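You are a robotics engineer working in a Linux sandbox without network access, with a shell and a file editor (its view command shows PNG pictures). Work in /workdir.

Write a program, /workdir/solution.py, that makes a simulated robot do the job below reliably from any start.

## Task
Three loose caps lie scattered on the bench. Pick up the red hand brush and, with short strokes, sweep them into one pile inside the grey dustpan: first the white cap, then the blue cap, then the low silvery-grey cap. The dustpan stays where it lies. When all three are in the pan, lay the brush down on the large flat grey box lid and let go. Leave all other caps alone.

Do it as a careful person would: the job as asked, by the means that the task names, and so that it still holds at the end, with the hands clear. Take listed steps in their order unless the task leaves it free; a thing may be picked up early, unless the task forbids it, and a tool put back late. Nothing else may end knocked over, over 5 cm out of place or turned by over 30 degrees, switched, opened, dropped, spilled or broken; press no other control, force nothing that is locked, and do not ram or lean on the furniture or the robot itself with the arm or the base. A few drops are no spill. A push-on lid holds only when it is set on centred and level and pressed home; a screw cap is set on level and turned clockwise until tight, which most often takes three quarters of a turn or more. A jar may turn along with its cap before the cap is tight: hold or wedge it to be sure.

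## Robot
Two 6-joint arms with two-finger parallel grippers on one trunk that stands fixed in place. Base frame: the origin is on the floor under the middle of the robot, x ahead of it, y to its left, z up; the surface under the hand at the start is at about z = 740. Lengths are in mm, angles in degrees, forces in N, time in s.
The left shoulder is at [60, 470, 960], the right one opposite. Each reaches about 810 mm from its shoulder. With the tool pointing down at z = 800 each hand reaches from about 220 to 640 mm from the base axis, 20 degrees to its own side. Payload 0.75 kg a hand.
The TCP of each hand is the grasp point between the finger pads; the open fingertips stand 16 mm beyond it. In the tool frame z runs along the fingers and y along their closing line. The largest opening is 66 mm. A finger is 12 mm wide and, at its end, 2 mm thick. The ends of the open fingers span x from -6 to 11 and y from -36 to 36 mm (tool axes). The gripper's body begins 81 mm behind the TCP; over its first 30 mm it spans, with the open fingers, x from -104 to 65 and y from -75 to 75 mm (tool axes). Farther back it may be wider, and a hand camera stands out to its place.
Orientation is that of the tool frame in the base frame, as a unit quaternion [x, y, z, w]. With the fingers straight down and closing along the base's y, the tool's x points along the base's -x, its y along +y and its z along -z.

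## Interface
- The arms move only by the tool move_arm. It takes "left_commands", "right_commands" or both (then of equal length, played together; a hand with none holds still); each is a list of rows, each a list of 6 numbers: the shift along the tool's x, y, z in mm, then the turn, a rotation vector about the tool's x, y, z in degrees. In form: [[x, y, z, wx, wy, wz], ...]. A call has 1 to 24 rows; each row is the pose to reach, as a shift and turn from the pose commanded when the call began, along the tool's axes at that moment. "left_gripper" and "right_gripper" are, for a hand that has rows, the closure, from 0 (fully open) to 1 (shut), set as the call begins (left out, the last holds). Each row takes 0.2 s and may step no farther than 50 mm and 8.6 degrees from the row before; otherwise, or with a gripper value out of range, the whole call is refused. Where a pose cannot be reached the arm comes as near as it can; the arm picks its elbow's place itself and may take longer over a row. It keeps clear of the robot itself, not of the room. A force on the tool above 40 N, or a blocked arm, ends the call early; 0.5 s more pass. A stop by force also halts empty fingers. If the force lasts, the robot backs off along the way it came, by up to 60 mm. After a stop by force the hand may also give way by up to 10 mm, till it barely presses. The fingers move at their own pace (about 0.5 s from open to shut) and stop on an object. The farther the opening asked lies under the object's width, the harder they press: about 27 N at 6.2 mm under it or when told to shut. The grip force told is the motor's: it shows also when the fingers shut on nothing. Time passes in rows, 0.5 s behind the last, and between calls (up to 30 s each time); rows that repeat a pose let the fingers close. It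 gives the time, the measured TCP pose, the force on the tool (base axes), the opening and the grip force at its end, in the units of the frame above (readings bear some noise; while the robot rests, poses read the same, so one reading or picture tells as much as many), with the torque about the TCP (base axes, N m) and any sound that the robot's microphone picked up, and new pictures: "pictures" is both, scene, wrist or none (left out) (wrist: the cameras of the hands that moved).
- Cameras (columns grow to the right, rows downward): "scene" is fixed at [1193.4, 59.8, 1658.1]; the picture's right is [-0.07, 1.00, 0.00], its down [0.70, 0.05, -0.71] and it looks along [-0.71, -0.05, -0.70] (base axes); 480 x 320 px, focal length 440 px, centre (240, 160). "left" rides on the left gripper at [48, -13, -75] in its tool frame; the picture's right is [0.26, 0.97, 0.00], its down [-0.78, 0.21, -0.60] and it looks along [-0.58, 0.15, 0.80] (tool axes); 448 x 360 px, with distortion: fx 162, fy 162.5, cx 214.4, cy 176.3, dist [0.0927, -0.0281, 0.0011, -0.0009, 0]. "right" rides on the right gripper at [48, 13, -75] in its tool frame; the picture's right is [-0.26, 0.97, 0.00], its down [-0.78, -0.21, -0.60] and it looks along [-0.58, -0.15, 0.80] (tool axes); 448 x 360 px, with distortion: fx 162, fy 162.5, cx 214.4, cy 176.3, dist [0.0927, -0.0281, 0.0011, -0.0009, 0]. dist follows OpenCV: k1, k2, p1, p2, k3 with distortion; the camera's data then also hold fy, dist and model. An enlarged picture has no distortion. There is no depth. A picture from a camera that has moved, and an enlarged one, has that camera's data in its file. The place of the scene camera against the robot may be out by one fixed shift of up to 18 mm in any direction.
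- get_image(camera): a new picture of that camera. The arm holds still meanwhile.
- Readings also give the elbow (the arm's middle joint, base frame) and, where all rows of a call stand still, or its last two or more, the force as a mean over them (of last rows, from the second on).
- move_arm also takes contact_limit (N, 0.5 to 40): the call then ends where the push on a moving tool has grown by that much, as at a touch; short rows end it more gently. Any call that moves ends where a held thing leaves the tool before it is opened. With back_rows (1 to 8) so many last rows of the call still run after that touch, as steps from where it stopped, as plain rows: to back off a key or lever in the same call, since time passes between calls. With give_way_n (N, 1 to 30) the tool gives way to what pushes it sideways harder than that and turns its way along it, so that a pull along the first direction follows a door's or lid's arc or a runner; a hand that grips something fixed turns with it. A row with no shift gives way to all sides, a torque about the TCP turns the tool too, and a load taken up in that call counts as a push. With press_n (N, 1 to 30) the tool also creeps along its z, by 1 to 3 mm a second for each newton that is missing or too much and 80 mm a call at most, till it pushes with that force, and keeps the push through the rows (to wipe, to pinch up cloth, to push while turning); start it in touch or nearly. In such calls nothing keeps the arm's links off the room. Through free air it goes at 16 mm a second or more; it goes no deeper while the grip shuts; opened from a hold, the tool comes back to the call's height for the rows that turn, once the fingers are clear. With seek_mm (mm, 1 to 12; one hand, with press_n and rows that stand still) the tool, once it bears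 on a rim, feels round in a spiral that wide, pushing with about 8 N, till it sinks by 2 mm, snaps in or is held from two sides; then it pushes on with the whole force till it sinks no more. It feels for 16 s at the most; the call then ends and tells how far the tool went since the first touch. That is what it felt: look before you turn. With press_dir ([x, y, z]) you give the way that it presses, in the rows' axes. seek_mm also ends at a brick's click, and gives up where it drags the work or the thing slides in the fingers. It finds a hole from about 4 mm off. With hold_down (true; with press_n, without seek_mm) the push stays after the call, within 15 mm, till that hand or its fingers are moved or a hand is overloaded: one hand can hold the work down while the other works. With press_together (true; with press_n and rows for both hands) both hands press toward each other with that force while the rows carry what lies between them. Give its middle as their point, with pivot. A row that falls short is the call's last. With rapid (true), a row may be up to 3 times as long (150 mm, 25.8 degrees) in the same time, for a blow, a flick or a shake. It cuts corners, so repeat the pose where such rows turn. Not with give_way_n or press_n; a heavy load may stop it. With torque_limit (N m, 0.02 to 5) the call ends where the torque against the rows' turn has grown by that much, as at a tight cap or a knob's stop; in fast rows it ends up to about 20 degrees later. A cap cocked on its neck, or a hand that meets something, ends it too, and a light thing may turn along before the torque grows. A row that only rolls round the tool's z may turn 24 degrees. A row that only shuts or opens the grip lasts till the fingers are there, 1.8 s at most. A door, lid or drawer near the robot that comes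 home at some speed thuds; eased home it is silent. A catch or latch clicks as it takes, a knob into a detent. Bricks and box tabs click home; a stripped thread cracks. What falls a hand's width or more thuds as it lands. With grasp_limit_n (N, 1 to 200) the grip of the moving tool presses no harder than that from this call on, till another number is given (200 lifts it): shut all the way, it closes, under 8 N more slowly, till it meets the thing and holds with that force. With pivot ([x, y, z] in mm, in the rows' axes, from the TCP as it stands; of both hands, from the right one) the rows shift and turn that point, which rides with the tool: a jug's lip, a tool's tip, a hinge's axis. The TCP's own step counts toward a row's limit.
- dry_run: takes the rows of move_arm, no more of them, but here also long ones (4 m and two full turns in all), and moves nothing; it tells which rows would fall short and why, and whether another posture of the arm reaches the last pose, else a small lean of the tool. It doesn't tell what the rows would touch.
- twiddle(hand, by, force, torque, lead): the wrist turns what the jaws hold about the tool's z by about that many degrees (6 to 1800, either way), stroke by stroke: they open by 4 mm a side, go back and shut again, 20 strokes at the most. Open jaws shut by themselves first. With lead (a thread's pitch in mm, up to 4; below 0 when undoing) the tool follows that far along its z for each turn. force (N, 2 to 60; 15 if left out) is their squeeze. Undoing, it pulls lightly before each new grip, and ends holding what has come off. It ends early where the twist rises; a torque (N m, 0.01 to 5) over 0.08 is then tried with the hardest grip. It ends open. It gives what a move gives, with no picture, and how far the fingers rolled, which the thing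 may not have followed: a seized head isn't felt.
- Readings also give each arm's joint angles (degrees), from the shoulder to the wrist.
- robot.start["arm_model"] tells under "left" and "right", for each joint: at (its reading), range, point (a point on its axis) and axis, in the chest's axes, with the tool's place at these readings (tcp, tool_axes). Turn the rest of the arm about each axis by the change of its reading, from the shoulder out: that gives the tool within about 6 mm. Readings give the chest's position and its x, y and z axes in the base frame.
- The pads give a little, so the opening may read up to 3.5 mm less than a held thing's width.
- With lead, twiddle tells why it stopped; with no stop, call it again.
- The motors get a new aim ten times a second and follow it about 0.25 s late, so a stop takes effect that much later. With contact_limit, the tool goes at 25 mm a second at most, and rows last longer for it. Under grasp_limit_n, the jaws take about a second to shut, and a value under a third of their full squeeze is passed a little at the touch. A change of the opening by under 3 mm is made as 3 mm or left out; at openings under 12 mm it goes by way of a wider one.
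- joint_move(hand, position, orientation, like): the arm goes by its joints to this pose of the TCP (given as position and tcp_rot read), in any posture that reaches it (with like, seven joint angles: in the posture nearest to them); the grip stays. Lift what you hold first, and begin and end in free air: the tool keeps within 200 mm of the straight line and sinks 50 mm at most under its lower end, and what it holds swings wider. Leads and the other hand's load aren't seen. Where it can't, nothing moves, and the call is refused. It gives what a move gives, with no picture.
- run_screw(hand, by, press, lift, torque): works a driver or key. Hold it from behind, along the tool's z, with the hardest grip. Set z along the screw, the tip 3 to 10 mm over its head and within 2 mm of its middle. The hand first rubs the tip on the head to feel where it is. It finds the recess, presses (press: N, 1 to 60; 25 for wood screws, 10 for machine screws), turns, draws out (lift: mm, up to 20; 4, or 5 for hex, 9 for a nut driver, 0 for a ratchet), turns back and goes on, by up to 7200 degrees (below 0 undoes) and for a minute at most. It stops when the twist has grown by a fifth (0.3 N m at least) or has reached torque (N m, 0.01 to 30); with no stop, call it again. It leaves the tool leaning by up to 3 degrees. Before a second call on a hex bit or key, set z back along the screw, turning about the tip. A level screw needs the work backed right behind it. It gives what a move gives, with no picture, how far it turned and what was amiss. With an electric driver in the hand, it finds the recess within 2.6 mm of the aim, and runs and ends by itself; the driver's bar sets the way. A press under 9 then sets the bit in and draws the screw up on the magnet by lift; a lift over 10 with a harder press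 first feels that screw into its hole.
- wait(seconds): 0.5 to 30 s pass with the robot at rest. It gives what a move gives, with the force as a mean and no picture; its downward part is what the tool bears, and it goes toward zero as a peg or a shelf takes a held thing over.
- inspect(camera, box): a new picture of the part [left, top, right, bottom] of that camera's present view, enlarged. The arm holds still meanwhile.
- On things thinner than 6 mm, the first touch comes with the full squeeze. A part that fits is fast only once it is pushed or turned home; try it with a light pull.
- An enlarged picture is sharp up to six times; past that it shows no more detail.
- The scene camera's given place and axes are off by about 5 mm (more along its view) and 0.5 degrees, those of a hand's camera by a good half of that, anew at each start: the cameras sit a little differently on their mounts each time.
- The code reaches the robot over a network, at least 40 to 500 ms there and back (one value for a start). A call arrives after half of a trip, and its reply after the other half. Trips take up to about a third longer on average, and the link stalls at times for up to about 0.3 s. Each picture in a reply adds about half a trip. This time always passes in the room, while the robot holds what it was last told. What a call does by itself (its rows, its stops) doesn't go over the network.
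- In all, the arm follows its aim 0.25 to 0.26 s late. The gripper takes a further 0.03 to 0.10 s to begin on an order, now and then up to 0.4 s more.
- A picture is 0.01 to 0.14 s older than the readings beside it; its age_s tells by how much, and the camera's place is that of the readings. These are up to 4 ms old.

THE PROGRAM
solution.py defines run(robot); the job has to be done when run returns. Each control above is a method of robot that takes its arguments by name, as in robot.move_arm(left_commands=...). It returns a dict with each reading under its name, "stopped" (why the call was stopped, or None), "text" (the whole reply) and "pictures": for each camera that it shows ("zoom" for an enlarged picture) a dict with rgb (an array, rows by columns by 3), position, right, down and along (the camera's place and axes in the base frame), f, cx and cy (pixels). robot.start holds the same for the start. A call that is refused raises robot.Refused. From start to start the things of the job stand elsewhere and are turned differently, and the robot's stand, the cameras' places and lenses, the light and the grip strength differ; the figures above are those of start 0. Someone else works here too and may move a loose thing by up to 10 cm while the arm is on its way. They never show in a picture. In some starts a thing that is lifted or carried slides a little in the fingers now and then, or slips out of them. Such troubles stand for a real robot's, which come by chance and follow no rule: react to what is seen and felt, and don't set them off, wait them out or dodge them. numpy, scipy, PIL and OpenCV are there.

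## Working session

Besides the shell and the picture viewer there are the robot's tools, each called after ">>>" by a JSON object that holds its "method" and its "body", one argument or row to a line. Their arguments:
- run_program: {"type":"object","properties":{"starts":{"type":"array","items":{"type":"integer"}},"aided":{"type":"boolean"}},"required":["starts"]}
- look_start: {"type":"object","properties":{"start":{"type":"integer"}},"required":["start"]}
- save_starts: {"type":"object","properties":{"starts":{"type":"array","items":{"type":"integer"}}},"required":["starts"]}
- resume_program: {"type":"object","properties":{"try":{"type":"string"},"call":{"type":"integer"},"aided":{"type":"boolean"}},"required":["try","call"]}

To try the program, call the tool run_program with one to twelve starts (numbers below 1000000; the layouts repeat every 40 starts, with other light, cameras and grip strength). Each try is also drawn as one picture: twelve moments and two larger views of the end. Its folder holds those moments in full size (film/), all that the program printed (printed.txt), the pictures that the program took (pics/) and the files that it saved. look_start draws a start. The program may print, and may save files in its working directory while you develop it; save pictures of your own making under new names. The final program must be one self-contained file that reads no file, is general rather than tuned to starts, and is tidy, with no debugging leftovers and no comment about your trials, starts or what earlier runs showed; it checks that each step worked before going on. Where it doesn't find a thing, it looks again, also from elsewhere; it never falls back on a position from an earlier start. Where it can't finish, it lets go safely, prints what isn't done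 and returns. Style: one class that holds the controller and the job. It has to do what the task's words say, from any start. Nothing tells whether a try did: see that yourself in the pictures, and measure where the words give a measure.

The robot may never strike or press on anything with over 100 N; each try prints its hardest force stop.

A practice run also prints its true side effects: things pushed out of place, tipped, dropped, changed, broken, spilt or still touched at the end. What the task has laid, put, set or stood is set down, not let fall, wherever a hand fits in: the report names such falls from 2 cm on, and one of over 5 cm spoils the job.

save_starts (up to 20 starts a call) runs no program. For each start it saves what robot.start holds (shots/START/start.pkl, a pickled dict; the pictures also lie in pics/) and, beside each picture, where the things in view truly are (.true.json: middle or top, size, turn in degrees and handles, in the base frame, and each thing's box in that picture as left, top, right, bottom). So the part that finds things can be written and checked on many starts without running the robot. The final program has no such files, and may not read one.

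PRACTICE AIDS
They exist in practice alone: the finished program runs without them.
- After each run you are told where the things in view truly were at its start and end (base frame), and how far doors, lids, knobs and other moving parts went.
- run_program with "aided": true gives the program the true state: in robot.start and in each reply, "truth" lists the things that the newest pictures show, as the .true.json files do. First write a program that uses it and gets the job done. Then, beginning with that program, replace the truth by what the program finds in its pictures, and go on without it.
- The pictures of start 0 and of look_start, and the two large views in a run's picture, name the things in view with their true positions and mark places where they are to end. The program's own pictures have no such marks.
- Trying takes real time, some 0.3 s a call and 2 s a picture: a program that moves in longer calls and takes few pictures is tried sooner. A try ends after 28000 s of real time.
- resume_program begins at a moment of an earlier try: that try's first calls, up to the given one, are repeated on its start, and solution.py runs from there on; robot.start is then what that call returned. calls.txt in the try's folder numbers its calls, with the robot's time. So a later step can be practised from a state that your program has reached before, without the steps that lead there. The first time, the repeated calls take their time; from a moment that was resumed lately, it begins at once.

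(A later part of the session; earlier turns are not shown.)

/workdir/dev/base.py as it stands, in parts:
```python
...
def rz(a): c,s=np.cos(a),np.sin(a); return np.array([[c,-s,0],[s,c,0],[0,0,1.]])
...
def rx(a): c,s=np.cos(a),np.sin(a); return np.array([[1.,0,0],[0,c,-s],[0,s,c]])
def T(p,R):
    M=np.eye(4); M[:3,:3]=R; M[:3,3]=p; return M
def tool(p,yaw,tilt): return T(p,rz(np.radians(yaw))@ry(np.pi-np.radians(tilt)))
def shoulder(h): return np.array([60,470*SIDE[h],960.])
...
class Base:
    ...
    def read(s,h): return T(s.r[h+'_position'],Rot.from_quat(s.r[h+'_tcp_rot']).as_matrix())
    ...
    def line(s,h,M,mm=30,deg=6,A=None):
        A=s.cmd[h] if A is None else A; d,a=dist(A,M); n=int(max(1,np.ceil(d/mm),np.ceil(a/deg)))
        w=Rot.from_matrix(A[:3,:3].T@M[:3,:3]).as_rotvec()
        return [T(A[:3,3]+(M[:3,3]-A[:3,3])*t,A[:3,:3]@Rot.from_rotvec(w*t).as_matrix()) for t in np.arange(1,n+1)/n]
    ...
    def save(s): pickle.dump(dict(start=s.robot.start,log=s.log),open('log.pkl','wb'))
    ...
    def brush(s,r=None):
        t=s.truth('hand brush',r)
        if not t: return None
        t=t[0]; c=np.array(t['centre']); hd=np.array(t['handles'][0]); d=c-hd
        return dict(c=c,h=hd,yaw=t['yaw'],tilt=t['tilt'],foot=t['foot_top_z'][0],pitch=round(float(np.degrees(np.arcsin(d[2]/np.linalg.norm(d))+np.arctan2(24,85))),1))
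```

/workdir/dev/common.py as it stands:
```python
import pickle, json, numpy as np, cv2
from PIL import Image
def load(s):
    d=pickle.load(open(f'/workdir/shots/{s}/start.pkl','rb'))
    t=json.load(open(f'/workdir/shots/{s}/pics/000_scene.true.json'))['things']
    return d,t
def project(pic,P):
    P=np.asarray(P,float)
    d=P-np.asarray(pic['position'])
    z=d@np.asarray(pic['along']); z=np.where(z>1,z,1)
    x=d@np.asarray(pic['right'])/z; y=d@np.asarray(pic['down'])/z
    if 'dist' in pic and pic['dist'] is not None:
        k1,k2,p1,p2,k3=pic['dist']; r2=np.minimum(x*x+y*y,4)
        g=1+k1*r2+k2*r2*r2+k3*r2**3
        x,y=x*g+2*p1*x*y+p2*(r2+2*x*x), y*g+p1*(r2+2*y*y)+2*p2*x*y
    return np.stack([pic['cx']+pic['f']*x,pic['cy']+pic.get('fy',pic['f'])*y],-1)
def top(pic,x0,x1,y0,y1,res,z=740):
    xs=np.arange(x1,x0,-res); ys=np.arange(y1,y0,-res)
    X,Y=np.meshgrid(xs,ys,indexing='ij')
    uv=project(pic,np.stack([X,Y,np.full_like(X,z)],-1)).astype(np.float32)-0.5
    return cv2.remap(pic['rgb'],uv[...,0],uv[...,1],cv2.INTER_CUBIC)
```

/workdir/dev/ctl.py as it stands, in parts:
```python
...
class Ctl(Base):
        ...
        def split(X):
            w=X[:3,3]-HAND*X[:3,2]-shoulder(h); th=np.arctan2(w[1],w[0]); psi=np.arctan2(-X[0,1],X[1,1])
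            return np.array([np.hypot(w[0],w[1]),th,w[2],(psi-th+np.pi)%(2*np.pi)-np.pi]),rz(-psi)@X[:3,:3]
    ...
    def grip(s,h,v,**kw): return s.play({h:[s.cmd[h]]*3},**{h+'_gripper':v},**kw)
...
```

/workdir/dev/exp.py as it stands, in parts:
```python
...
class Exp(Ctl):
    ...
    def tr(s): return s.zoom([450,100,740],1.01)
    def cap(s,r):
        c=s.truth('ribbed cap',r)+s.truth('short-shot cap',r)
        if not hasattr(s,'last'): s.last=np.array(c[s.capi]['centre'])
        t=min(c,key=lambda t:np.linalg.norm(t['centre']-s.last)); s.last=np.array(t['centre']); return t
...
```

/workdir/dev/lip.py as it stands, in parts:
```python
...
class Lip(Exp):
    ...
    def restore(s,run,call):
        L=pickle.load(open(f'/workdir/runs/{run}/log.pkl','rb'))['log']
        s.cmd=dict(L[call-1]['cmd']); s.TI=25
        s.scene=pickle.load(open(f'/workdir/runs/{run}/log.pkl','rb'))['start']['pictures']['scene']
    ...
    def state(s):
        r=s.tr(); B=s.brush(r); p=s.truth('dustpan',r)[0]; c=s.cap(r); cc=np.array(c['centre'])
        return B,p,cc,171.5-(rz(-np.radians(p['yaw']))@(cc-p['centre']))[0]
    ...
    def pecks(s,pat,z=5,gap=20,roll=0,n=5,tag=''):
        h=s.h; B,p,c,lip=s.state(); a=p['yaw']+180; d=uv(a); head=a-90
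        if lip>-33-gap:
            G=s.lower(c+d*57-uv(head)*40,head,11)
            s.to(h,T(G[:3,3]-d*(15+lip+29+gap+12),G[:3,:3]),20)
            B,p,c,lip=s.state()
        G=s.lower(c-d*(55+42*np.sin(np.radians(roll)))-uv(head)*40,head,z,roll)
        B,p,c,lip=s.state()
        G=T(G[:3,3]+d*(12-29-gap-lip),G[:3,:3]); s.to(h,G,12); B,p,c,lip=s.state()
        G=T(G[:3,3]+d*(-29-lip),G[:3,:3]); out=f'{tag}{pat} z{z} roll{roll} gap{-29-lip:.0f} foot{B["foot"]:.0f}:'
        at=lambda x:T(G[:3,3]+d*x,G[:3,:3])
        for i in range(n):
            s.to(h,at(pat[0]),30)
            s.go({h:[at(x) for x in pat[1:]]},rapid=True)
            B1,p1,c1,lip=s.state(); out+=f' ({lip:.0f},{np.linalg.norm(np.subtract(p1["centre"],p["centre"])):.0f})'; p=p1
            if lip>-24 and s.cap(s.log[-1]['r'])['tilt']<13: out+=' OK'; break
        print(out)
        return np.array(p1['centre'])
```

View /workdir/pics/z.png

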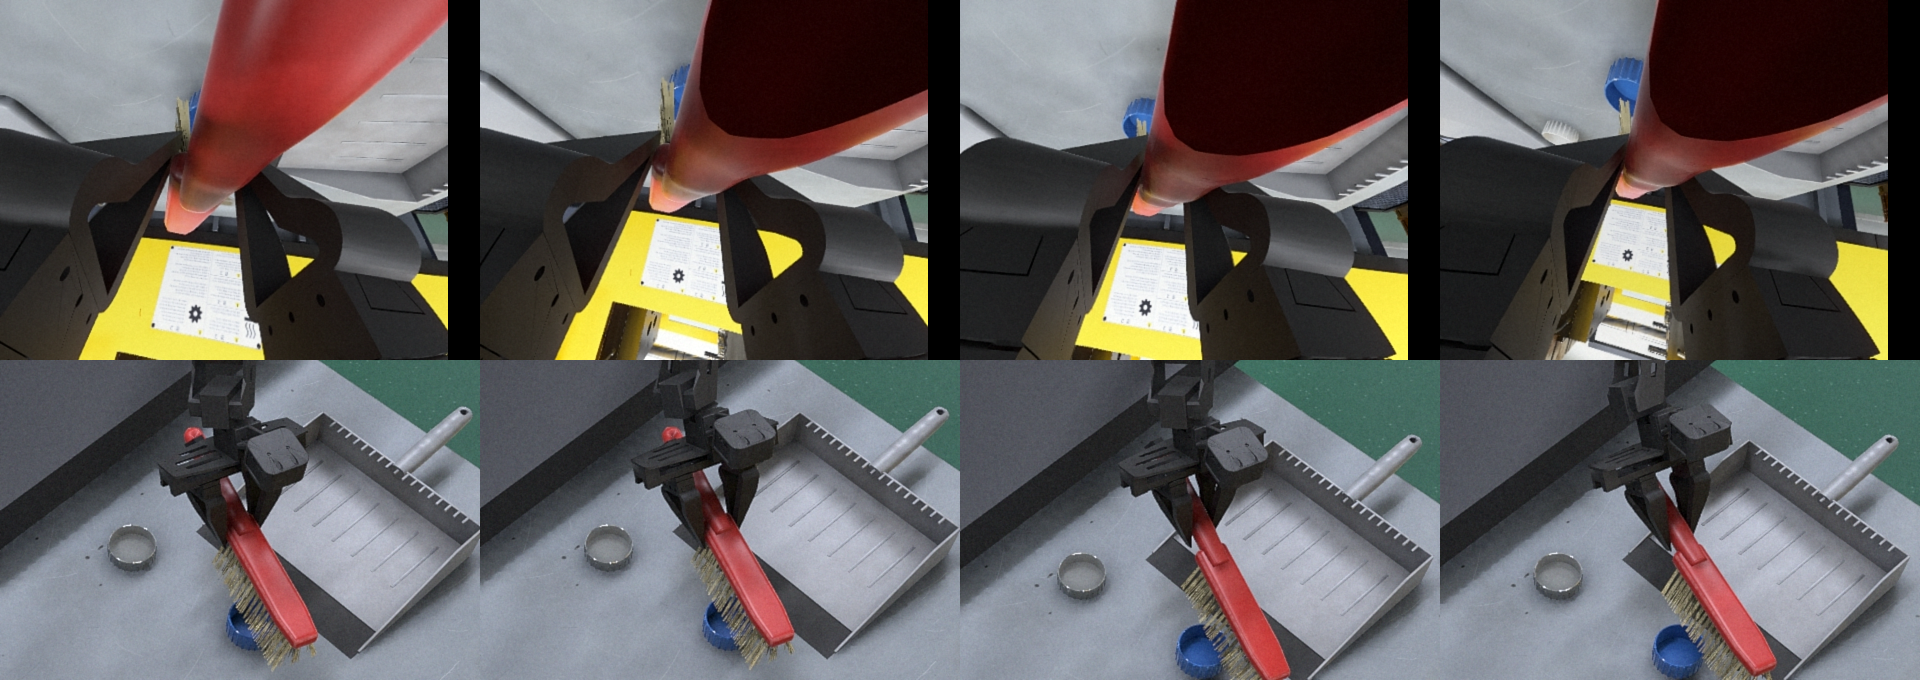

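```bash
cd /workdir; cat > dev/bench.py <<'E'
from common import *
from scipy.ndimage import gaussian_filter
out={}
for s in range(40):
    d,t=load(s); res=4.
    pic=d['pictures']['scene']
    im=top(pic,100,1050,-950,800,res).astype(np.float32)
    ok=im.sum(2)>0; ok=cv2.erode(ok.astype(np.uint8),np.ones((7,7)))>0
    L=np.log(gaussian_filter(im,(1,1,0))+10)
    gy=np.linalg.norm(np.gradient(L,axis=1),axis=2)*ok; gx=np.linalg.norm(np.gradient(L,axis=0),axis=2)*ok
    xs=np.arange(1050,100,-res); ys=np.arange(800,-950,-res)
    py=np.minimum(gy,0.08)[(xs>250)&(xs<880)].mean(0); px=np.minimum(gx,0.08)[:,(ys>-450)&(ys<350)].mean(1)
    f=lambda p,v,a,b:(int(v[np.argmax(p*((v>a)&(v<b)))]),round(float(np.max(p*((v>a)&(v<b)))),3))
    print(s,'left',f(py,ys,330,700),'right',f(py,ys,-950,-550),'front',f(px,xs,160,260),'far',f(px,xs,860,990))
E
cd dev; python3 bench.py
```

```text
0 left (460, 0.058) right (-568, 0.004) front (214, 0.066) far (1050, 0.0)
1 left (516, 0.077) right (-732, 0.075) front (230, 0.071) far (942, 0.077)
2 left (448, 0.074) right (800, 0.0) front (190, 0.076) far (970, 0.074)
3 left (456, 0.076) right (-796, 0.026) front (190, 0.078) far (878, 0.068)
4 left (496, 0.059) right (-748, 0.073) front (226, 0.08) far (962, 0.072)
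5 left (520, 0.08) right (-728, 0.079) front (182, 0.072) far (982, 0.079)
6 left (520, 0.08) right (-712, 0.04) front (246, 0.079) far (958, 0.07)
7 left (536, 0.08) right (-724, 0.03) front (238, 0.08) far (954, 0.068)
8 left (548, 0.076) right (-552, 0.001) front (182, 0.08) far (958, 0.065)
9 left (432, 0.022) right (-816, 0.076) front (186, 0.072) far (898, 0.055)
10 left (516, 0.08) right (-772, 0.065) front (226, 0.075) far (942, 0.072)
11 left (456, 0.074) right (-556, 0.016) front (214, 0.072) far (862, 0.079)
12 left (496, 0.08) right (-584, 0.007) front (190, 0.08) far (910, 0.078)
13 left (532, 0.08) right (-576, 0.018) front (178, 0.079) far (958, 0.079)
14 left (644, 0.052) right (-584, 0.076) front (218, 0.042) far (950, 0.066)
15 left (416, 0.017) right (-804, 0.075) front (186, 0.08) far (898, 0.055)
16 left (428, 0.073) right (-572, 0.005) front (170, 0.066) far (910, 0.064)
17 left (436, 0.02) right (-800, 0.069) front (174, 0.075) far (946, 0.048)
18 left (516, 0.077) right (-560, 0.011) front (194, 0.08) far (898, 0.074)
19 left (496, 0.08) right (-552, 0.001) front (206, 0.08) far (914, 0.079)
20 left (508, 0.011) right (-732, 0.042) front (206, 0.079) far (862, 0.006)
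21 left (560, 0.059) right (-680, 0.026) front (194, 0.078) far (918, 0.066)
22 left (540, 0.039) right (-708, 0.073) front (194, 0.079) far (970, 0.077)
23 left (484, 0.076) right (-736, 0.017) front (238, 0.08) far (946, 0.076)
24 left (364, 0.078) right (-636, 0.039) front (218, 0.062) far (986, 0.066)
25 left (608, 0.042) right (-556, 0.003) front (198, 0.079) far (1050, 0.0)
26 left (576, 0.076) right (-552, 0.002) front (170, 0.077) far (934, 0.07)
27 left (544, 0.073) right (-560, 0.008) front (194, 0.08) far (894, 0.073)
28 left (592, 0.044) right (-640, 0.073) front (190, 0.08) far (982, 0.08)
29 left (392, 0.027) right (-768, 0.075) front (198, 0.08) far (922, 0.075)
30 left (508, 0.08) right (-576, 0.02) front (210, 0.078) far (966, 0.075)
31 left (444, 0.079) right (-556, 0.042) front (178, 0.077) far (954, 0.08)
32 left (536, 0.076) right (-552, 0.018) front (210, 0.08) far (938, 0.057)
33 left (556, 0.076) right (-700, 0.067) front (162, 0.08) far (950, 0.076)
34 left (540, 0.045) right (-704, 0.078) front (194, 0.08) far (982, 0.08)
35 left (484, 0.071) right (-628, 0.017) front (198, 0.08) far (862, 0.078)
36 left (400, 0.018) right (-788, 0.073) front (198, 0.077) far (922, 0.063)
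37 left (412, 0.08) right (-560, 0.034) front (194, 0.076) far (894, 0.072)
38 left (508, 0.078) right (800, 0.0) front (202, 0.077) far (898, 0.078)
39 left (564, 0.056) right (-688, 0.026) front (182, 0.075) far (898, 0.013)
```

```bash
cd /workdir; cat > dev/plan.py <<'E'
import numpy as np, cv2, time
from base import *
BENCH=740.; CAP_R=29.; PAN_DEPTH=236.; PAN_HALF=122.5; PLATFORM_X=175.
def unit(a): return np.array([np.cos(a),np.sin(a)])
def grip_pose(grip): return tool([grip[0],0,grip[2]],0,grip[1])
def outline(grip):
    G=grip_pose(grip)
    pts=[(x,0,z,r) for x in (-8,25,58,92,124) for z,r in ((0,17),(50,19))]+[(x,0,52,12) for x in (-45,-75,-105,-132)]
    pts+=[(*(G@[x,y,z,1])[:3],r) for x,y,z,r in ((0,21,16,8),(0,-21,16,8),(58,25,-72,14),(58,-25,-72,14),(30,72,-81,10),(30,-72,-81,10))]
    return np.array(pts)
def brush_pose(cap,d,side,along,roll):
    reach=CAP_R+14+26*np.tan(max(0,-roll)); head=d-side*np.pi/2
    p=cap-along*unit(head)-reach*unit(d)
    return T([*p,BENCH+14*abs(np.sin(roll))],rz(head)@rx(side*roll))
class Planner:
    def maps(s,cap,name):
        s.x0=cap[0]-10*np.round((cap[0]-200)/10); s.y0=cap[1]-10*np.round((cap[1]+260)/10)
        s.nx,s.ny=71,96; s.pad=72
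        X,Y=np.meshgrid(s.x0+5*(np.arange(2*s.nx+2*s.pad)-s.pad),s.y0+5*(np.arange(2*s.ny+2*s.pad)-s.pad),indexing='ij')
        P=np.stack([X,Y],-1); s.P=P
        depth=(P-s.pan[:2])@unit(s.pan[2]); lat=(P-s.pan[:2])@unit(s.pan[2]+np.pi/2); s.depth,s.lat=depth,lat
        H=np.zeros_like(X)
        body=(depth>0)&(depth<PAN_DEPTH+2)&(abs(lat)<PAN_HALF+1)
        H[body&((abs(lat)>PAN_HALF-7)|(depth>PAN_DEPTH-8))]=1; H*=12+52*np.clip(depth/PAN_DEPTH,0,1)
        H[(depth>PAN_DEPTH)&(depth<343)&(abs(lat)<14)]=60
        u=(P-s.lid[:2])@unit(s.lid[2]); v=(P-s.lid[:2])@unit(s.lid[2]+np.pi/2)
        H[(abs(u)<159)&(abs(v)<119)]=18
        loose=np.zeros_like(body)
        for n,c in s.caps.items():
            if n!=name:
                m=np.linalg.norm(P-c,axis=-1)<CAP_R; H[m]=np.maximum(H[m],26); loose|=m
        far=lambda m:5*cv2.distanceTransform((~m).astype(np.uint8),cv2.DIST_L2,5)-2.5
        s.levels=np.array([0,18,27,35,43,51,59]); s.free=[far(H>z) for z in s.levels]
        s.plat=(X-PLATFORM_X).astype(np.float32)
        edge=np.minimum(X-s.bench[0],s.bench[1]-Y)-6
        s.room_out=np.minimum(far((H>0)|body)-CAP_R,edge).astype(np.float32)
        s.room_in=np.minimum(far((H>0)&~(loose&body))-CAP_R,edge).astype(np.float32)
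        rel=P-shoulder(s.hand)[:2]; s.rad=np.linalg.norm(rel,axis=-1).astype(np.float32); s.radial=(rel/np.maximum(s.rad,1)[...,None]).astype(np.float32)
        s.fore=(np.pi/2+np.arccos(np.clip(s.rad/604,0,1))).astype(np.float32); s.cf,s.sf=np.cos(s.fore),np.sin(s.fore)
    def at(s,m,o):
        i,j=s.pad+int(round(o[0]/5)),s.pad+int(round(o[1]/5))
        return m[i:i+2*s.nx:2,j:j+2*s.ny:2]
    def clearance(s,B,grip,pts):
        W=pts[:,:3]@B[:3,:3].T+B[:3,3]; c=np.full((s.nx,s.ny),40,np.float32)
        for (x,y,z),r in zip(W,pts[:,3]):
            z-=BENCH+6
            if z<64: np.minimum(c,s.at(s.free[max(0,np.searchsorted(s.levels,z,'right')-1)],(x,y))-r,out=c)
        hi=W[:,2]>BENCH+25; k=np.argmin((W[:,0]-pts[:,3])[hi]); np.minimum(c,s.at(s.plat,W[hi][k])-pts[hi,3][k],out=c)
        M=B@grip_pose(grip); z=M[:3,2]; w=M[:3,3]-HAND*z
        np.minimum(c,(s.at(s.plat,M[:3,3]-55*z)-68)*2,out=c)
        r=s.at(s.rad,w); e=s.at(s.radial,w)
        np.minimum(c,(np.sqrt(596**2-(w[2]-960)**2)-r)*2,out=c)
        zr=e[...,0]*z[0]+e[...,1]*z[1]
        bend=zr*s.at(s.cf,w)-z[2]*s.at(s.sf,w)
        ok=(bend>0.2)&(r>220)&(e[...,0]*B[0,0]+e[...,1]*B[1,0]>-0.85)
        return np.where(ok,c,-1)
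    def strokes(s,grip):
        pts=outline(grip); out=[]
        pen=lambda c:np.where(c<3,np.inf,2*(np.maximum(0,30-c)/20)**2)
        def shift(m,o,fill):
            i,j=int(round(o[0]/10)),int(round(o[1]/10)); n=np.full_like(m,fill)
            n[max(0,-i):s.nx-max(0,i),max(0,-j):s.ny-max(0,j)]=m[max(0,i):s.nx-max(0,-i),max(0,j):s.ny-max(0,-j)]
            return n
        s.shift=shift
        for k in range(-11,13):
            d=s.pan[2]+np.radians(15*k); u=unit(d); room=s.room_in if abs(k)<=3 else s.room_out
            confs=[(side,along,np.radians(roll)) for side in (1,-1) for along in (15,60,95,116) for roll in (0,14,-14,28,-28)]
            C=np.stack([s.clearance(brush_pose(np.zeros(2),d,*c),grip,pts) for c in confs],-1)
            extra=np.array([0.9*c[2]**2+0.1*(c[1]!=60)+0.3*(c[1]>100) for c in confs],np.float32)
            C=np.minimum(np.minimum(C,shift(C,-18*u,-1)),40) if False else C
            run=np.minimum(C,shift(C,-18*u,-1)); path=np.full((s.nx,s.ny),40,np.float32)
            for L in range(20,141,20):
                run=np.minimum(run,shift(C,L*u,-1)); path=np.minimum(path,s.at(room,L*u))
                c=pen(run)+extra; best=c.argmin(-1)
                cost=np.take_along_axis(c,best[...,None],-1)[...,0]+pen(path)+1+L/200+(L/140)**2*0.4
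                if abs(k)<=3:
                    d0,d1=s.at(s.depth,(0,0)),s.at(s.depth,L*u); mouth=abs(s.at(s.lat,L*u))<PAN_HALF
                    cost=cost+np.where(mouth&(d0<-20)&(d1>-36),np.where(d1<-8,np.inf,0.35*k*k),0)
                out.append((d,L,cost.astype(np.float32),best,confs))
        return out
    def values(s,strokes,V):
        for it in range(40):
            old=V.copy()
            for d,L,cost,_,_ in strokes: V=np.minimum(V,cost+s.shift(V,L*unit(d),np.inf))
            if np.array_equal(old,V): break
        return V
    def goal(s,slot):
        d,l=s.at(s.depth,(0,0)),s.at(s.lat,(0,0))
        return np.where((d>70)&(d<200)&(abs(l)<88),((d-slot[0])**2+(l-slot[1])**2)/400,np.inf).astype(np.float32)
    def route(s,cap,strokes,V,G):
        i,j=int(round((cap[0]-s.x0)/10)),int(round((cap[1]-s.y0)/10)); R=[]
        while np.isfinite(V[i,j]) and V[i,j]<G[i,j] and len(R)<30:
            best=None
            for d,L,cost,b,confs in strokes:
                a,c=i+int(round(L*np.cos(d)/10)),j+int(round(L*np.sin(d)/10))
                if 0<=a<s.nx and 0<=c<s.ny and (best is None or cost[i,j]+V[a,c]<best[0]): best=(cost[i,j]+V[a,c],d,L,confs[b[i,j]],a,c,cost[i,j])
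            R.append((np.array([s.x0+10*i,s.y0+10*j]),)+best[1:4]+(best[6],)); i,j=best[4:6]
        return R
E
cat > dev/plantest.py <<'E'
import sys
from plan import *
from common import load
LEFT=[460,516,448,456,496,520,520,536,548,432,480,456,496,532,660,440,428,445,516,496,510,560,540,484,364,608,576,544,600,475,508,444,536,556,540,484,455,412,508,564]
FRONT=[214,230,190,180,226,182,246,238,182,186,226,160,190,178,230,186,170,174,194,206,190,194,194,238,218,198,200,194,190,198,190,178,200,230,194,180,198,184,190,182]
def world(n):
    d,t=load(n); g=lambda k:[x for x in t if x['name']==k]
    p=Planner(); p.hand='left'; P=g('dustpan')[0]; a=np.radians(P['yaw'])
    p.pan=np.r_[np.array(P['centre'][:2])+171.5*unit(a),a+np.pi]
    l=g('packing box lid')[0]; p.lid=np.r_[l['centre'][:2],np.radians(l['yaw'])]
    r=sorted(g('ribbed cap'),key=lambda c:-c['centre'][0]); p.caps=dict(white=np.array(r[0]['centre'][:2]),blue=np.array(r[1]['centre'][:2]),grey=np.array(g('short-shot cap')[0]['centre'][:2]))
    p.bench=(min(FRONT[n],p.caps['grey'][0]-16),LEFT[n]); return p
GR=dict(S=(25,15,50),M=(-10,25,50),L=(-10,34,50),X=(-45,40,57))
SL=dict(white=(140,0),blue=(90,-30),grey=(90,30))
if __name__=='__main__':
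  for n in map(int,sys.argv[1:]):
    p=world(n); o=f'{n:2d}'; t=time.time()
    for name in SL:
        c=p.caps[name]; p.maps(c,name); G=p.goal(SL[name]); o+=' | '
        for k,g in GR.items():
            S=p.strokes(g); V=p.values(S,G); R=p.route(c,S,V,G); v=V[int(round((c[0]-p.x0)/10)),int(round((c[1]-p.y0)/10))]
            o+=f'{k}{v:3.0f}/{len(R):<2d} '
        p.caps[name]=p.pan[:2]+SL[name][0]*unit(p.pan[2])+SL[name][1]*unit(p.pan[2]+np.pi/2)
    print(o,f'{time.time()-t:.0f}s',flush=True)
E
cd dev; python3 plantest.py 0 3
```

```text
 0 | Sinf/0  M 11/5  L 11/5  X 10/4   | S  6/3  M  6/3  L  6/3  X  7/3   | S  6/2  M  6/2  L  6/3  X  7/3   10s
 3 | Sinf/0  M 13/6  L 13/6  X 12/6   | S  6/3  M  6/3  L  6/3  X  7/3   | S  9/3  M 10/4  L 10/4  X 11/4   10s
```

```bash
cd /workdir/dev; (OMP_NUM_THREADS=1 python3 plantest.py $(seq 0 19) > /tmp/a.txt & OMP_NUM_THREADS=1 python3 plantest.py $(seq 20 39) > /tmp/b.txt; wait); cat /tmp/a.txt /tmp/b.txt | sed 's#/[0-9 ]\{2\}##g; s/ [0-9]*s$//'
```

```text
 0 | Sinf M 11 L 11 X 10  | S  6 M  6 L  6 X  7  | S  6 M  6 L  6 X  7 
 1 | S 27 M 18 L 19 X 20  | S 14 M 14 L 14 X 15  | S 14 M 14 L 15 X 16 
 2 | Sinf Minf L 63 Xinf  | S 13 M 14 L 15 X 18  | S 13 M 18 L 19 X 24 
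 3 | Sinf M 13 L 13 X 12  | S  6 M  6 L  6 X  7  | S  9 M 10 L 10 X 11 
 4 | Sinf Minf Linf Xinf  | Sinf Minf Linf Xinf  | Sinf Minf Linf Xinf 
 5 | Sinf Minf L 37 X 19  | Sinf Minf L 33 X 18  | Sinf Minf L 31 X 25 
 6 | S 20 M 13 L 14 X 13  | S 24 M 16 L 14 X 13  | S 26 M 20 L 21 X 20 
 7 | Sinf M 31 L 23 X 17  | Sinf M 32 L 25 X 21  | Sinf M 34 L 28 X 27 
 8 | S 17 M 13 L 14 X 13  | S  5 M  5 L  6 X  7  | S 10 M 14 L 16 X 19 
 9 | Sinf M 40 L 41 X 49  | S  9 M 11 L 11 X 11  | S 10 M 14 L 16 X 16 
10 | Sinf Minf Linf Xinf  | Sinf Minf Linf Xinf  | Sinf Minf Linf Xinf 
11 | Sinf M  8 L  7 X  7  | S 11 M  8 L  8 X  8  | S 12 M 11 L 11 X 12 
12 | S 26 M 13 L 14 X 15  | S  5 M  5 L  6 X  7  | S  6 M  6 L  8 X 10 
13 | S 21 M 19 L 20 X 22  | S 13 M 13 L 14 X 16  | S 16 M 17 L 18 X 19 
14 | S 32 M 34 L 34 X 38  | S 12 M 12 L 12 X 13  | S 10 M 12 L 12 X 13 
15 | Sinf Minf Linf Xinf  | Sinf Minf Linf Xinf  | S 10 M 11 L 12 X 14 
16 | Sinf M 19 L 19 X 20  | S  8 M  8 L  9 X  8  | S 10 M 11 L 12 X 13 
17 | Sinf Minf Linf Xinf  | Sinf Minf Linf Xinf  | S 52 M 61 L 84 Xinf 
18 | Sinf Minf Linf X 46  | Sinf Minf Linf X 41  | S 53 M 42 L 43 X 45 
19 | S 39 M 34 L 35 X 39  | S 13 M 15 L 16 X 20  | S 10 M 10 L 12 X 14 
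20 | S 21 M 16 L 14 X 16  | S 17 M 17 L 21 X 29  | S 16 M 17 L 20 X 26 
21 | S 24 M 25 L 26 X 28  | S 23 M 25 L 25 X 46  | S 12 M 12 L 12 X 15 
22 | S 19 M 23 L 23 X 25  | S  7 M  8 L  8 X  8  | S  8 M  8 L  9 X 10 
23 | S 16 M 15 L 15 X 16  | S 12 M 12 L 12 X 13  | S 15 M 15 L 16 X 17 
24 | Sinf Minf Linf X 45  | S 21 M 14 L 14 X 15  | S 16 M 17 L 17 X 17 
25 | S 42 M 51 L 54 X 60  | S 24 M 27 L 28 X 29  | S 10 M 11 L 11 X 13 
26 | S 16 M 16 L 16 X 17  | S 12 M 13 L 13 X 14  | S 16 M 17 L 19 X 20 
27 | S 52 Minf Linf Xinf  | S 36 M 41 L 42 Xinf  | S  8 M  8 L 10 X 11 
28 | S 10 M  8 L  9 X 10  | S  6 M  6 L  7 X  9  | S  6 M  6 L  9 X 11 
29 | Sinf M 37 L 36 X 35  | S 10 M 13 L 15 X 15  | S  8 M  9 L  9 X 11 
30 | Sinf M 26 L 25 X 27  | S 17 M 17 L 17 X 19  | S 15 M 17 L 17 X 18 
31 | Sinf Minf Linf Xinf  | Sinf Minf Linf Xinf  | Sinf Minf Linf Xinf 
32 | S 19 M 15 L 15 X 14  | S 13 M 12 L 12 X 13  | S 20 M 20 L 22 X 24 
33 | Sinf Minf Linf Xinf  | Sinf Minf Linf Xinf  | Sinf Minf Linf Xinf 
34 | S 21 M 22 L 22 X 25  | S 12 M 14 L 15 X 15  | S 13 M 15 L 16 X 19 
35 | Sinf M 27 L 22 X 21  | S 34 M 18 L 17 X 15  | S 29 M 21 L 20 X 21 
36 | Sinf Minf Linf Xinf  | Sinf Minf Linf Xinf  | S 57 Minf Linf Xinf 
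37 | Sinf Minf Linf Xinf  | Sinf Minf Linf Xinf  | Sinf Minf Linf Xinf 
38 | Sinf M 23 L 21 X 18  | S 11 M 11 L 12 X 12  | S 16 M 17 L 18 X 23 
39 | S 31 M 33 L 34 X 45  | S 26 M 26 L 29 X 38  | S 27 M 33 L 35 X 45 
```

```bash
cd /workdir/dev; python3 - <<'E'
s=open('plan.py').read()
s=s.replace("for x in (-8,25,58,92,124) for z,r in ((0,17),(50,19))]","for x in (-8,20,48,75,100,124) for z,r in ((0,17),(50,19))]")
s=s.replace("""def brush_pose(cap,d,side,along,roll):
    reach=CAP_R+14+26*np.tan(max(0,-roll)); head=d-side*np.pi/2
    p=cap-along*unit(head)-reach*unit(d)
    return T([*p,BENCH+14*abs(np.sin(roll))],rz(head)@rx(side*roll))""","""def brush_pose(cap,d,side,along,roll,pitch):
    reach=CAP_R+14+26*np.tan(max(0,-roll)); head=d-side*np.pi/2
    p=cap+(136-along)*unit(head)-reach*unit(d)
    return T([*p,BENCH+14*abs(np.sin(roll))],rz(head)@rx(side*roll)@ry(pitch))@T([-136,0,0],np.eye(3))""")
s=s.replace("confs=[(side,along,np.radians(roll)) for side in (1,-1) for along in (15,60,95,116) for roll in (0,14,-14,28,-28)]",
"confs=[(side,along,np.radians(roll),np.radians(pitch)) for side in (1,-1) for along,pitch in ((10,0),(60,0),(95,0),(118,0),(118,25)) for roll in (0,14,-14,28,-28)]")
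s=s.replace("+0.3*(c[1]>100) for c in confs]","+0.3*(c[1]>100)+0.5*(c[3]>0) for c in confs]")
s=s.replace("np.minimum(c,(s.at(s.plat,M[:3,3]-55*z)-68)*2,out=c)","k=M[:3,3]-55*z; np.minimum(c,(s.at(s.plat,k)-np.sqrt(max(0,68**2-max(0,k[2]-833)**2)))*2,out=c)")
open('plan.py','w').write(s)
s=open('plantest.py').read()
s=s.replace("GR=dict(S=(25,15,50),M=(-10,25,50),L=(-10,34,50),X=(-45,40,57))","GR=dict(M=(5,25,50),L=(-10,34,50),X=(-45,40,57))")
open('plantest.py','w').write(s)
E
(OMP_NUM_THREADS=1 python3 plantest.py $(seq 0 19) > /tmp/a.txt & OMP_NUM_THREADS=1 python3 plantest.py $(seq 20 39) > /tmp/b.txt; wait); cat /tmp/a.txt /tmp/b.txt | sed 's#/[0-9 ]\{2\}##g; s/ [0-9]*s$//; s/  */ /g'
```

```text
 0 | M 15 L 11 X 10 | M 6 L 6 X 7 | M 6 L 6 X 6 
 1 | M 18 L 19 X 19 | M 14 L 14 X 14 | M 13 L 14 X 15 
 2 | Minf L 29 X 21 | M 12 L 13 X 13 | M 16 L 16 X 18 
 3 | M 14 L 13 X 12 | M 6 L 6 X 7 | M 8 L 8 X 9 
 4 | Minf Linf X 74 | Minf Linf X 72 | Minf Linf X 70 
 5 | Minf L 23 X 14 | Minf L 22 X 15 | Minf L 30 X 23 
 6 | M 13 L 11 X 10 | M 15 L 12 X 11 | M 20 L 19 X 19 
 7 | M 39 L 20 X 13 | M 39 L 23 X 16 | M 36 L 26 X 22 
 8 | M 12 L 10 X 11 | M 5 L 6 X 6 | M 11 L 11 X 12 
 9 | M 27 L 23 X 20 | M 9 L 9 X 9 | M 12 L 13 X 13 
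10 | Minf Linf Xinf | Minf Linf Xinf | Minf Linf Xinf 
11 | M 8 L 7 X 7 | M 8 L 8 X 8 | M 11 L 11 X 11 
12 | M 14 L 12 X 12 | M 5 L 5 X 6 | M 6 L 7 X 7 
13 | M 19 L 20 X 20 | M 13 L 14 X 15 | M 16 L 17 X 18 
14 | M 19 L 19 X 18 | M 9 L 9 X 9 | M 11 L 12 X 13 
15 | M 57 L 39 X 32 | M 18 L 18 X 18 | M 10 L 10 X 11 
16 | M 18 L 17 X 17 | M 8 L 8 X 8 | M 11 L 12 X 12 
17 | M 59 L 56 X 99 | M 31 L 35 Xinf | M 26 L 28 X 29 
18 | M 63 L 56 X 29 | M 38 L 39 X 31 | M 36 L 33 X 33 
19 | M 26 L 23 X 18 | M 9 L 10 X 10 | M 10 L 10 X 11 
20 | M 9 L 8 X 8 | M 9 L 9 X 9 | M 12 L 12 X 12 
21 | M 15 L 15 X 16 | M 14 L 15 X 15 | M 11 L 11 X 12 
22 | M 12 L 12 X 13 | M 7 L 7 X 7 | M 8 L 9 X 10 
23 | M 15 L 15 X 16 | M 12 L 12 X 12 | M 15 L 16 X 16 
24 | Minf Linf X 44 | M 14 L 14 X 14 | M 16 L 16 X 17 
25 | M 16 L 16 X 16 | M 10 L 10 X 10 | M 10 L 11 X 12 
26 | M 15 L 16 X 16 | M 12 L 13 X 13 | M 16 L 18 X 19 
27 | M 20 L 21 X 20 | M 11 L 11 X 12 | M 8 L 9 X 9 
28 | M 8 L 8 X 9 | M 6 L 7 X 7 | M 6 L 7 X 7 
29 | Minf L 23 X 22 | M 9 L 9 X 9 | M 8 L 9 X 10 
30 | M 23 L 22 X 22 | M 15 L 15 X 16 | M 15 L 15 X 16 
31 | Minf Linf Xinf | Minf Linf Xinf | Minf Linf Xinf 
32 | M 15 L 15 X 14 | M 12 L 12 X 13 | M 19 L 21 X 22 
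33 | Minf Linf Xinf | Minf Linf Xinf | Minf Linf Xinf 
34 | M 14 L 14 X 15 | M 10 L 10 X 10 | M 11 L 12 X 13 
35 | Minf L 21 X 19 | M 17 L 14 X 13 | M 21 L 19 X 18 
36 | M 44 L 41 X 40 | M 32 L 33 X 34 | M 19 L 19 X 20 
37 | Minf Linf X 66 | Minf Linf X 58 | Minf Linf X 84 
38 | M 15 L 15 X 13 | M 9 L 9 X 9 | M 16 L 16 X 18 
39 | M 25 L 26 X 29 | M 19 L 21 X 27 | M 21 L 22 X 27 
```

```bash
cd /workdir/dev; cat > planviz.py <<'E'
import sys
from plantest import *
from PIL import Image
tiles=[]
for a in sys.argv[1:]:
    n,name,k=a.split(':'); p=world(int(n))
    for m in SL:
        if m==name: break
        p.caps[m]=p.pan[:2]+SL[m][0]*unit(p.pan[2])+SL[m][1]*unit(p.pan[2]+np.pi/2)
    c=p.caps[name]; p.maps(c,name); G=p.goal(SL[name]); S=p.strokes(GR[k]); V=p.values(S,G); R=p.route(c,S,V,G)
    res=2.; px=lambda q:(int((680-q[1])/res),int((920-q[0])/res)); im=np.full((400,470,3),255,np.uint8)
    for i in range(p.nx):
        for j in range(p.ny):
            v=V[i,j]; cv2.circle(im,px((p.x0+10*i,p.y0+10*j)),3,(255,220,220) if not np.isfinite(v) else (int(255-min(v,60)*3),255,int(255-min(v,60)*3)),-1)
    for q in p.P[p.free[0]<0]: cv2.circle(im,px(q),1,(0,0,0),-1)
    cv2.line(im,px((0,p.bench[1])),px((1000,p.bench[1])),(0,0,255)); cv2.line(im,px((175,-500)),px((175,900)),(0,0,0))
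    for q,d,L,cf,cost in R:
        cv2.circle(im,px(q),14,(0,0,255)); cv2.line(im,px(q),px(q+L*unit(d)),(0,0,255),2); B=brush_pose(q,d,*cf)
        cv2.line(im,px((B@[136,0,0,1])),px(B@[-20,0,0,1]),(255,0,0) if cf[3]==0 else (255,150,0),2); cv2.putText(im,f'{cost:.0f}',px(q),0,0.4,(0,0,0))
    print(a,[(int(np.degrees(d-p.pan[2])),L,cf[0],cf[1],int(np.degrees(cf[2])),int(np.degrees(cf[3]))) for q,d,L,cf,cost in R])
    cv2.putText(im,a,(5,15),0,0.5,(0,0,0)); tiles.append(im)
while len(tiles)%3: tiles.append(tiles[0]*0)
Image.fromarray(np.vstack([np.hstack(tiles[i:i+3]) for i in range(0,len(tiles),3)])).save('/workdir/pics/z.png')
E
python3 planviz.py 4:white:X 37:white:X 10:white:X 17:white:L 36:white:L 18:white:X
```

```text
4:white:X [(150, 140, 1, 118, 0, 25), (119, 120, 1, 118, 28, 25), (180, 100, 1, 95, 14, 0), (-165, 40, 1, 118, 0, 0), (-150, 40, 1, 118, -14, 0), (-135, 20, 1, 118, -28, 0), (119, 20, 1, 118, 28, 25), (150, 40, 1, 118, 28, 25), (165, 20, 1, 60, 28, 0), (180, 20, 1, 118, -28, 0), (180, 20, 1, 95, 0, 0), (-165, 20, 1, 118, -28, 0), (-165, 20, 1, 95, 0, 0), (-165, 20, 1, 95, 0, 0), (-165, 20, 1, 95, -14, 0), (-150, 100, 1, 95, -14, 0), (14, 40, -1, 95, -14, 0), (-135, 20, 1, 95, -28, 0), (0, 40, -1, 95, -28, 0), (-135, 20, 1, 60, -28, 0), (-15, 40, -1, 95, -28, 0), (-119, 80, 1, 118, -28, 25), (-29, 120, -1, 118, -28, 25), (-15, 120, -1, 95, 14, 0)]
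37:white:X [(180, 120, 1, 95, 28, 0), (-150, 20, 1, 118, -14, 0), (-150, 20, 1, 118, -14, 0), (-135, 40, 1, 118, -28, 0), (-135, 20, 1, 118, -14, 0), (90, 20, -1, 118, 28, 25), (-135, 20, 1, 118, -14, 0), (30, 20, -1, 10, 28, 0), (-135, 20, 1, 95, -14, 0), (-119, 20, 1, 118, -28, 0), (-119, 20, 1, 118, -28, 0), (-119, 20, 1, 118, -28, 25), (180, 40, 1, 10, 0, 0), (-165, 60, 1, 10, 0, 0), (-119, 140, 1, 118, -28, 25), (0, 120, -1, 95, 0, 0), (-15, 140, -1, 118, -14, 25)]
10:white:X []
17:white:L [(-30, 40, -1, 95, 0, 0), (149, 20, 1, 118, -28, 0), (-59, 40, -1, 60, -28, 0), (-75, 60, -1, 60, -28, 0), (-90, 40, -1, 95, -28, 0), (-105, 80, -1, 118, -28, 25), (120, 140, 1, 118, -14, 25), (179, 40, 1, 60, -28, 0), (-150, 100, 1, 118, -28, 25), (-150, 120, 1, 118, 0, 25), (-150, 40, 1, 118, 14, 25), (-150, 40, 1, 118, 28, 25), (149, 100, -1, 118, 0, 25), (164, 60, -1, 118, 0, 25), (90, 120, -1, 118, -28, 25), (14, 100, -1, 10, -28, 0), (14, 100, 1, 118, 0, 25)]
36:white:L [(75, 80, 1, 95, -28, 0), (-165, 120, -1, 118, -28, 25), (150, 60, -1, 118, -28, 25), (150, 140, -1, 118, -14, 25), (119, 120, -1, 118, 0, 25), (119, 20, -1, 118, 28, 25), (75, 100, -1, 118, 0, 25), (0, 140, -1, 118, -28, 25), (-29, 20, -1, 95, -14, 0)]
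18:white:X [(-165, 140, 1, 118, 28, 25), (-119, 80, 1, 95, 0, 0), (-105, 40, 1, 118, 0, 0), (-119, 100, 1, 10, -14, 0), (-90, 120, 1, 118, -28, 25), (15, 60, -1, 118, -28, 25), (0, 120, -1, 118, -28, 25)]
```

View /workdir/pics/z.png

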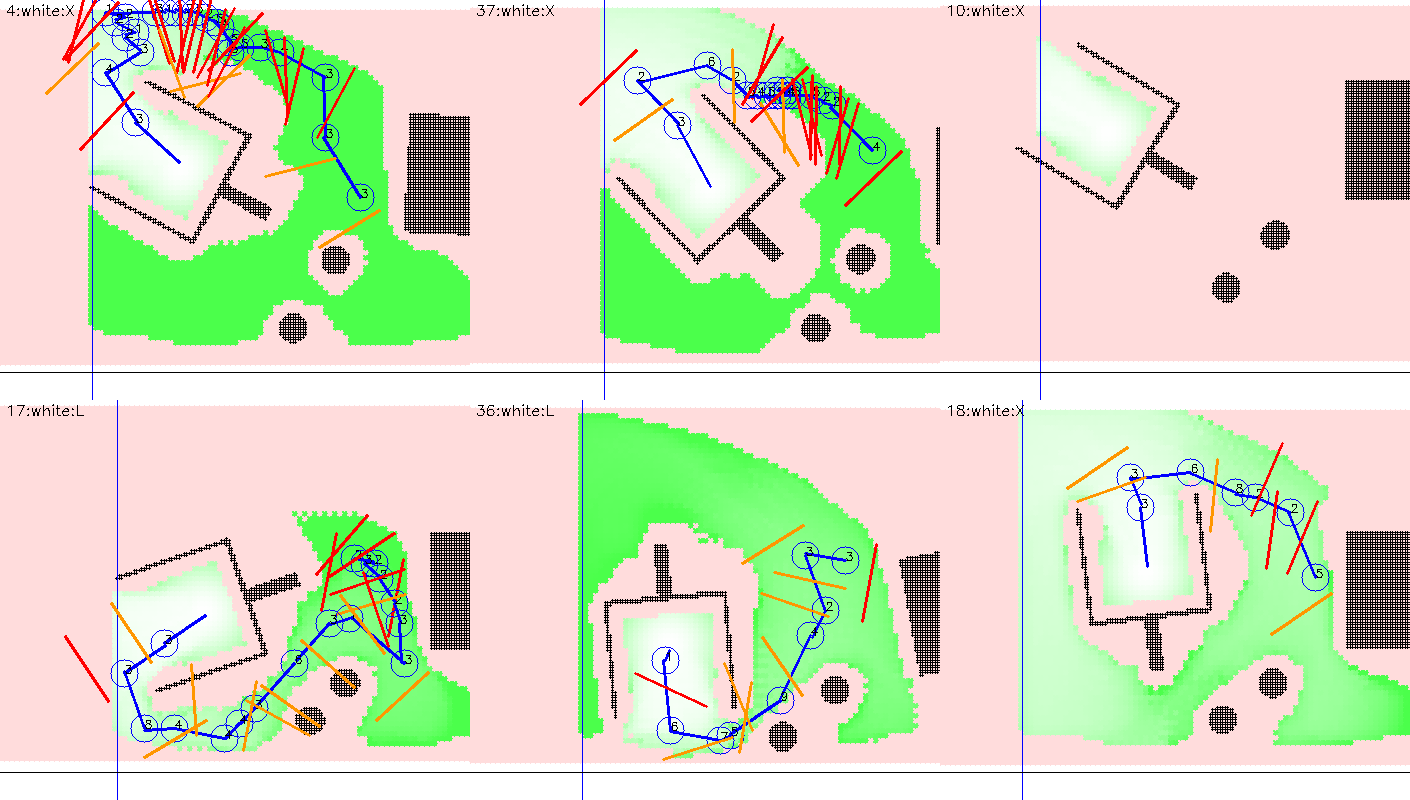

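```bash
cd /workdir; cat > dev/xg.py <<'E'
from lip import *
from plan import brush_pose, grip_pose, unit
class X(Lip):
    grip0=(-45,40,57)
    def takex(s):
        h=s.h; B=s.brush(s.tr()); yaw=B['yaw']; p=B['c']+uv(yaw)*-44; p[2]=797
        G=tool(p,yaw,40); s.fly(h,up(G,90)); s.to(h,up(G,20)); s.to(h,G,10); s.grip(h,1.0); s.to(h,up(G,90),pictures='wrist'); print('took',s.r['left_gripper_width'],s.brush(s.tr())['pitch'])
    def tp(s,c,d,side,along,roll,pitch,sink=5):
        M=brush_pose(np.array(c[:2]),d,side,along,np.radians(roll),np.radians(pitch))@grip_pose(s.grip0)
        return T(M[:3,3],M[:3,:3]@ry(np.radians(sink)))
    def push(s,d,L,conf,v=25,back=22):
        h=s.h; B,p,c,lip=s.state(); u=np.r_[unit(d),0]; G=s.tp(c,d,*conf); A=T(G[:3,3]-u*back,G[:3,:3])
        M=s.read(h); s.to(h,up(M,max(1,(895 if M[2,3]<860 else 940)-M[2,3])),30); s.fly(h,up(A,75)); s.to(h,A,20); B0=s.brush(s.tr())
        E=T(G[:3,3]+u*L,G[:3,:3]); s.to(h,E,v); B,p1,c1,lip=s.state(); e=rz(-d)@(c1-c)
        s.info=f'{conf} L{L:.0f}: went {e[0]-L:.0f},{e[1]:.0f} rel {(rz(-np.radians(B["yaw"]))@(c1-B["c"]))[:2]} pitch {B0["pitch"]}>{B["pitch"]} foot {B0["foot"]:.0f}>{B["foot"]:.0f} pan {np.linalg.norm(np.subtract(p1["centre"],p["centre"])):.0f}'
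        return E,lip
    def cycle(s,conf,e=16):
        h=s.h; B,p,c,lip=s.state(); d=np.radians(p['yaw']+180); u=np.r_[unit(d),0]
        if lip>-55:
            s.push(d+np.pi,lip+72,(-1,95,0,2)); print('   pull',s.info); B,p,c,lip=s.state()
        E,lip=s.push(d,-46-lip,conf); print('stage',s.info); B,p,c,lip=s.state()
        G=T(E[:3,3]+u*(-29-lip),E[:3,:3]); at=lambda x:T(G[:3,3]+u*x,G[:3,:3]); out=f'   gap {-29-lip:.0f}'
        for i in range(4):
            s.to(h,at(-50),30); s.go({h:[at(e)]},rapid=True)
            B1,p1,c1,lip=s.state(); out+=f' ({lip:.0f},{np.linalg.norm(np.subtract(p1["centre"],p["centre"])):.0f})'; p=p1
            if lip>-22 and s.cap(s.log[-1]['r'])['tilt']<13: break
        else: print(out,'FAIL'); return
        s.to(h,at(e+110),25); B1,p1,c1,lip=s.state()
        print(out,f'in {lip:.0f} pan {np.linalg.norm(np.subtract(p1["centre"],p["centre"])):.0f}')
E
cat > solution.py <<'E'
import sys; sys.path.insert(0,'/workdir/dev')
from xg import *
def run(robot):
    b=X(robot); b.restore('018_start3',32); b.last=np.array([439,70,753.]); b.takex()
    for conf in ((1,95,0,2),(1,60,0,2),(1,118,0,25),(1,118,0,14),(1,95,20,2),(1,95,-20,2),(1,118,-25,25),(1,118,0,2)):
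        b.cycle(conf)
        if b.r['stopped']: break
    b.save()
E
```

```text
(no output)
```

>>> {"method": "resume_program", "body": {
  "try": "018_start3",
  "call": 32,
  "aided": true
}}

```text
start 3: the program ran to its end; ended at 239 s after 194 calls; force stops 0; side effects: hand brush is still touched; picture: runs/025_start3/film.png
truly, at the start (base frame, mm): hand brush middle [240.0, -185.0, 779.0], turned -80.0 degrees; ribbed cap middle [566.0, -104.0, 753.0], turned 4.0 degrees; dustpan middle [425.0, 294.0, 772.0], turned -91.0 degrees; ribbed cap middle [337.0, -46.0, 753.0], turned 156.0 degrees; short-shot cap middle [269.0, 49.0, 748.0], turned -76.0 degrees; packing box lid middle [540.0, -340.0, 749.0], turned -90.0 degrees
truly, at the end (base frame, mm): hand brush middle [385.0, 81.0, 782.0], turned 5.0 degrees; ribbed cap middle [566.0, -104.0, 753.0], turned 4.0 degrees; dustpan middle [427.0, 246.0, 772.0], turned -89.0 degrees; ribbed cap middle [501.0, 126.0, 760.0], turned 102.0 degrees; short-shot cap middle [269.0, 49.0, 748.0], turned -76.0 degrees; packing box lid middle [540.0, -340.0, 749.0], turned -90.0 degrees
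took 21.4 -2.2
   pull (-1, 95, 0, 2) L20: went -8,1 rel [ 92. -41.] pitch -1.2>-2.7 foot 744>739 pan 0
stage (1, 95, 0, 2) L18: went 4,-1 rel [95. 40.] pitch -2.7>-1.4 foot 739>739 pan 0
   gap 13 (-13,0) in 100 pan 0
   pull (-1, 95, 0, 2) L172: went -12,3 rel [ 93. -40.] pitch -2.2>-2.7 foot 743>739 pan 0
stage (1, 60, 0, 2) L15: went 5,-1 rel [59. 39.] pitch -2.7>-1.4 foot 740>740 pan 0
   gap 12 (-13,0) in 96 pan 0
   pull (-1, 95, 0, 2) L168: went -11,7 rel [ 97. -40.] pitch -1.2>-2.0 foot 743>740 pan 0
stage (1, 118, 0, 25) L15: went -0,-4 rel [96. 38.] pitch -26.0>-24.6 foot 737>736 pan 0
   gap 17 (-11,0) in 88 pan 0
   pull (-1, 95, 0, 2) L160: went -12,6 rel [ 96. -42.] pitch -1.2>-2.0 foot 743>740 pan 0
stage (1, 118, 0, 14) L14: went 4,-1 rel [105.  38.] pitch -14.5>-14.3 foot 738>738 pan 0
   gap 13 (-13,0) in 84 pan 0
   pull (-1, 95, 0, 2) L156: went -12,11 rel [102. -41.] pitch -1.8>-2.0 foot 743>740 pan 1
stage (1, 95, 20, 2) L13: went 2,-1 rel [97. 51.] pitch -2.7>-0.7 foot 734>737 pan 0
   gap 14 (-28,4) (-20,0) in 88 pan 0
   pull (-1, 95, 0, 2) L160: went -12,5 rel [ 93. -40.] pitch -1.4>-2.6 foot 743>740 pan 0
stage (1, 95, -20, 2) L14: went 2,1 rel [90. 33.] pitch -2.8>-2.2 foot 733>732 pan 0
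   gap 14 (-29,11) (-29,0) (-27,0) (-28,0) FAIL
   pull (-1, 95, 0, 2) L45: went -12,1 rel [ 91. -40.] pitch -1.4>-2.0 foot 746>740 pan 0
stage (1, 118, -25, 25) L14: went 1,-1 rel [84. 32.] pitch -24.5>-23.6 foot 730>725 pan 0
   gap 16 (-11,0) in 99 pan 0
   pull (-1, 95, 0, 2) L171: went -13,1 rel [ 86. -40.] pitch -1.4>0.1 foot 743>746 pan 62
stage (1, 118, 0, 2) L-50: went 47,0 rel [117.  79.] pitch -2.0>-2.0 foot 740>739 pan 0
   gap -30 (1,0) in 50 pan 0
```

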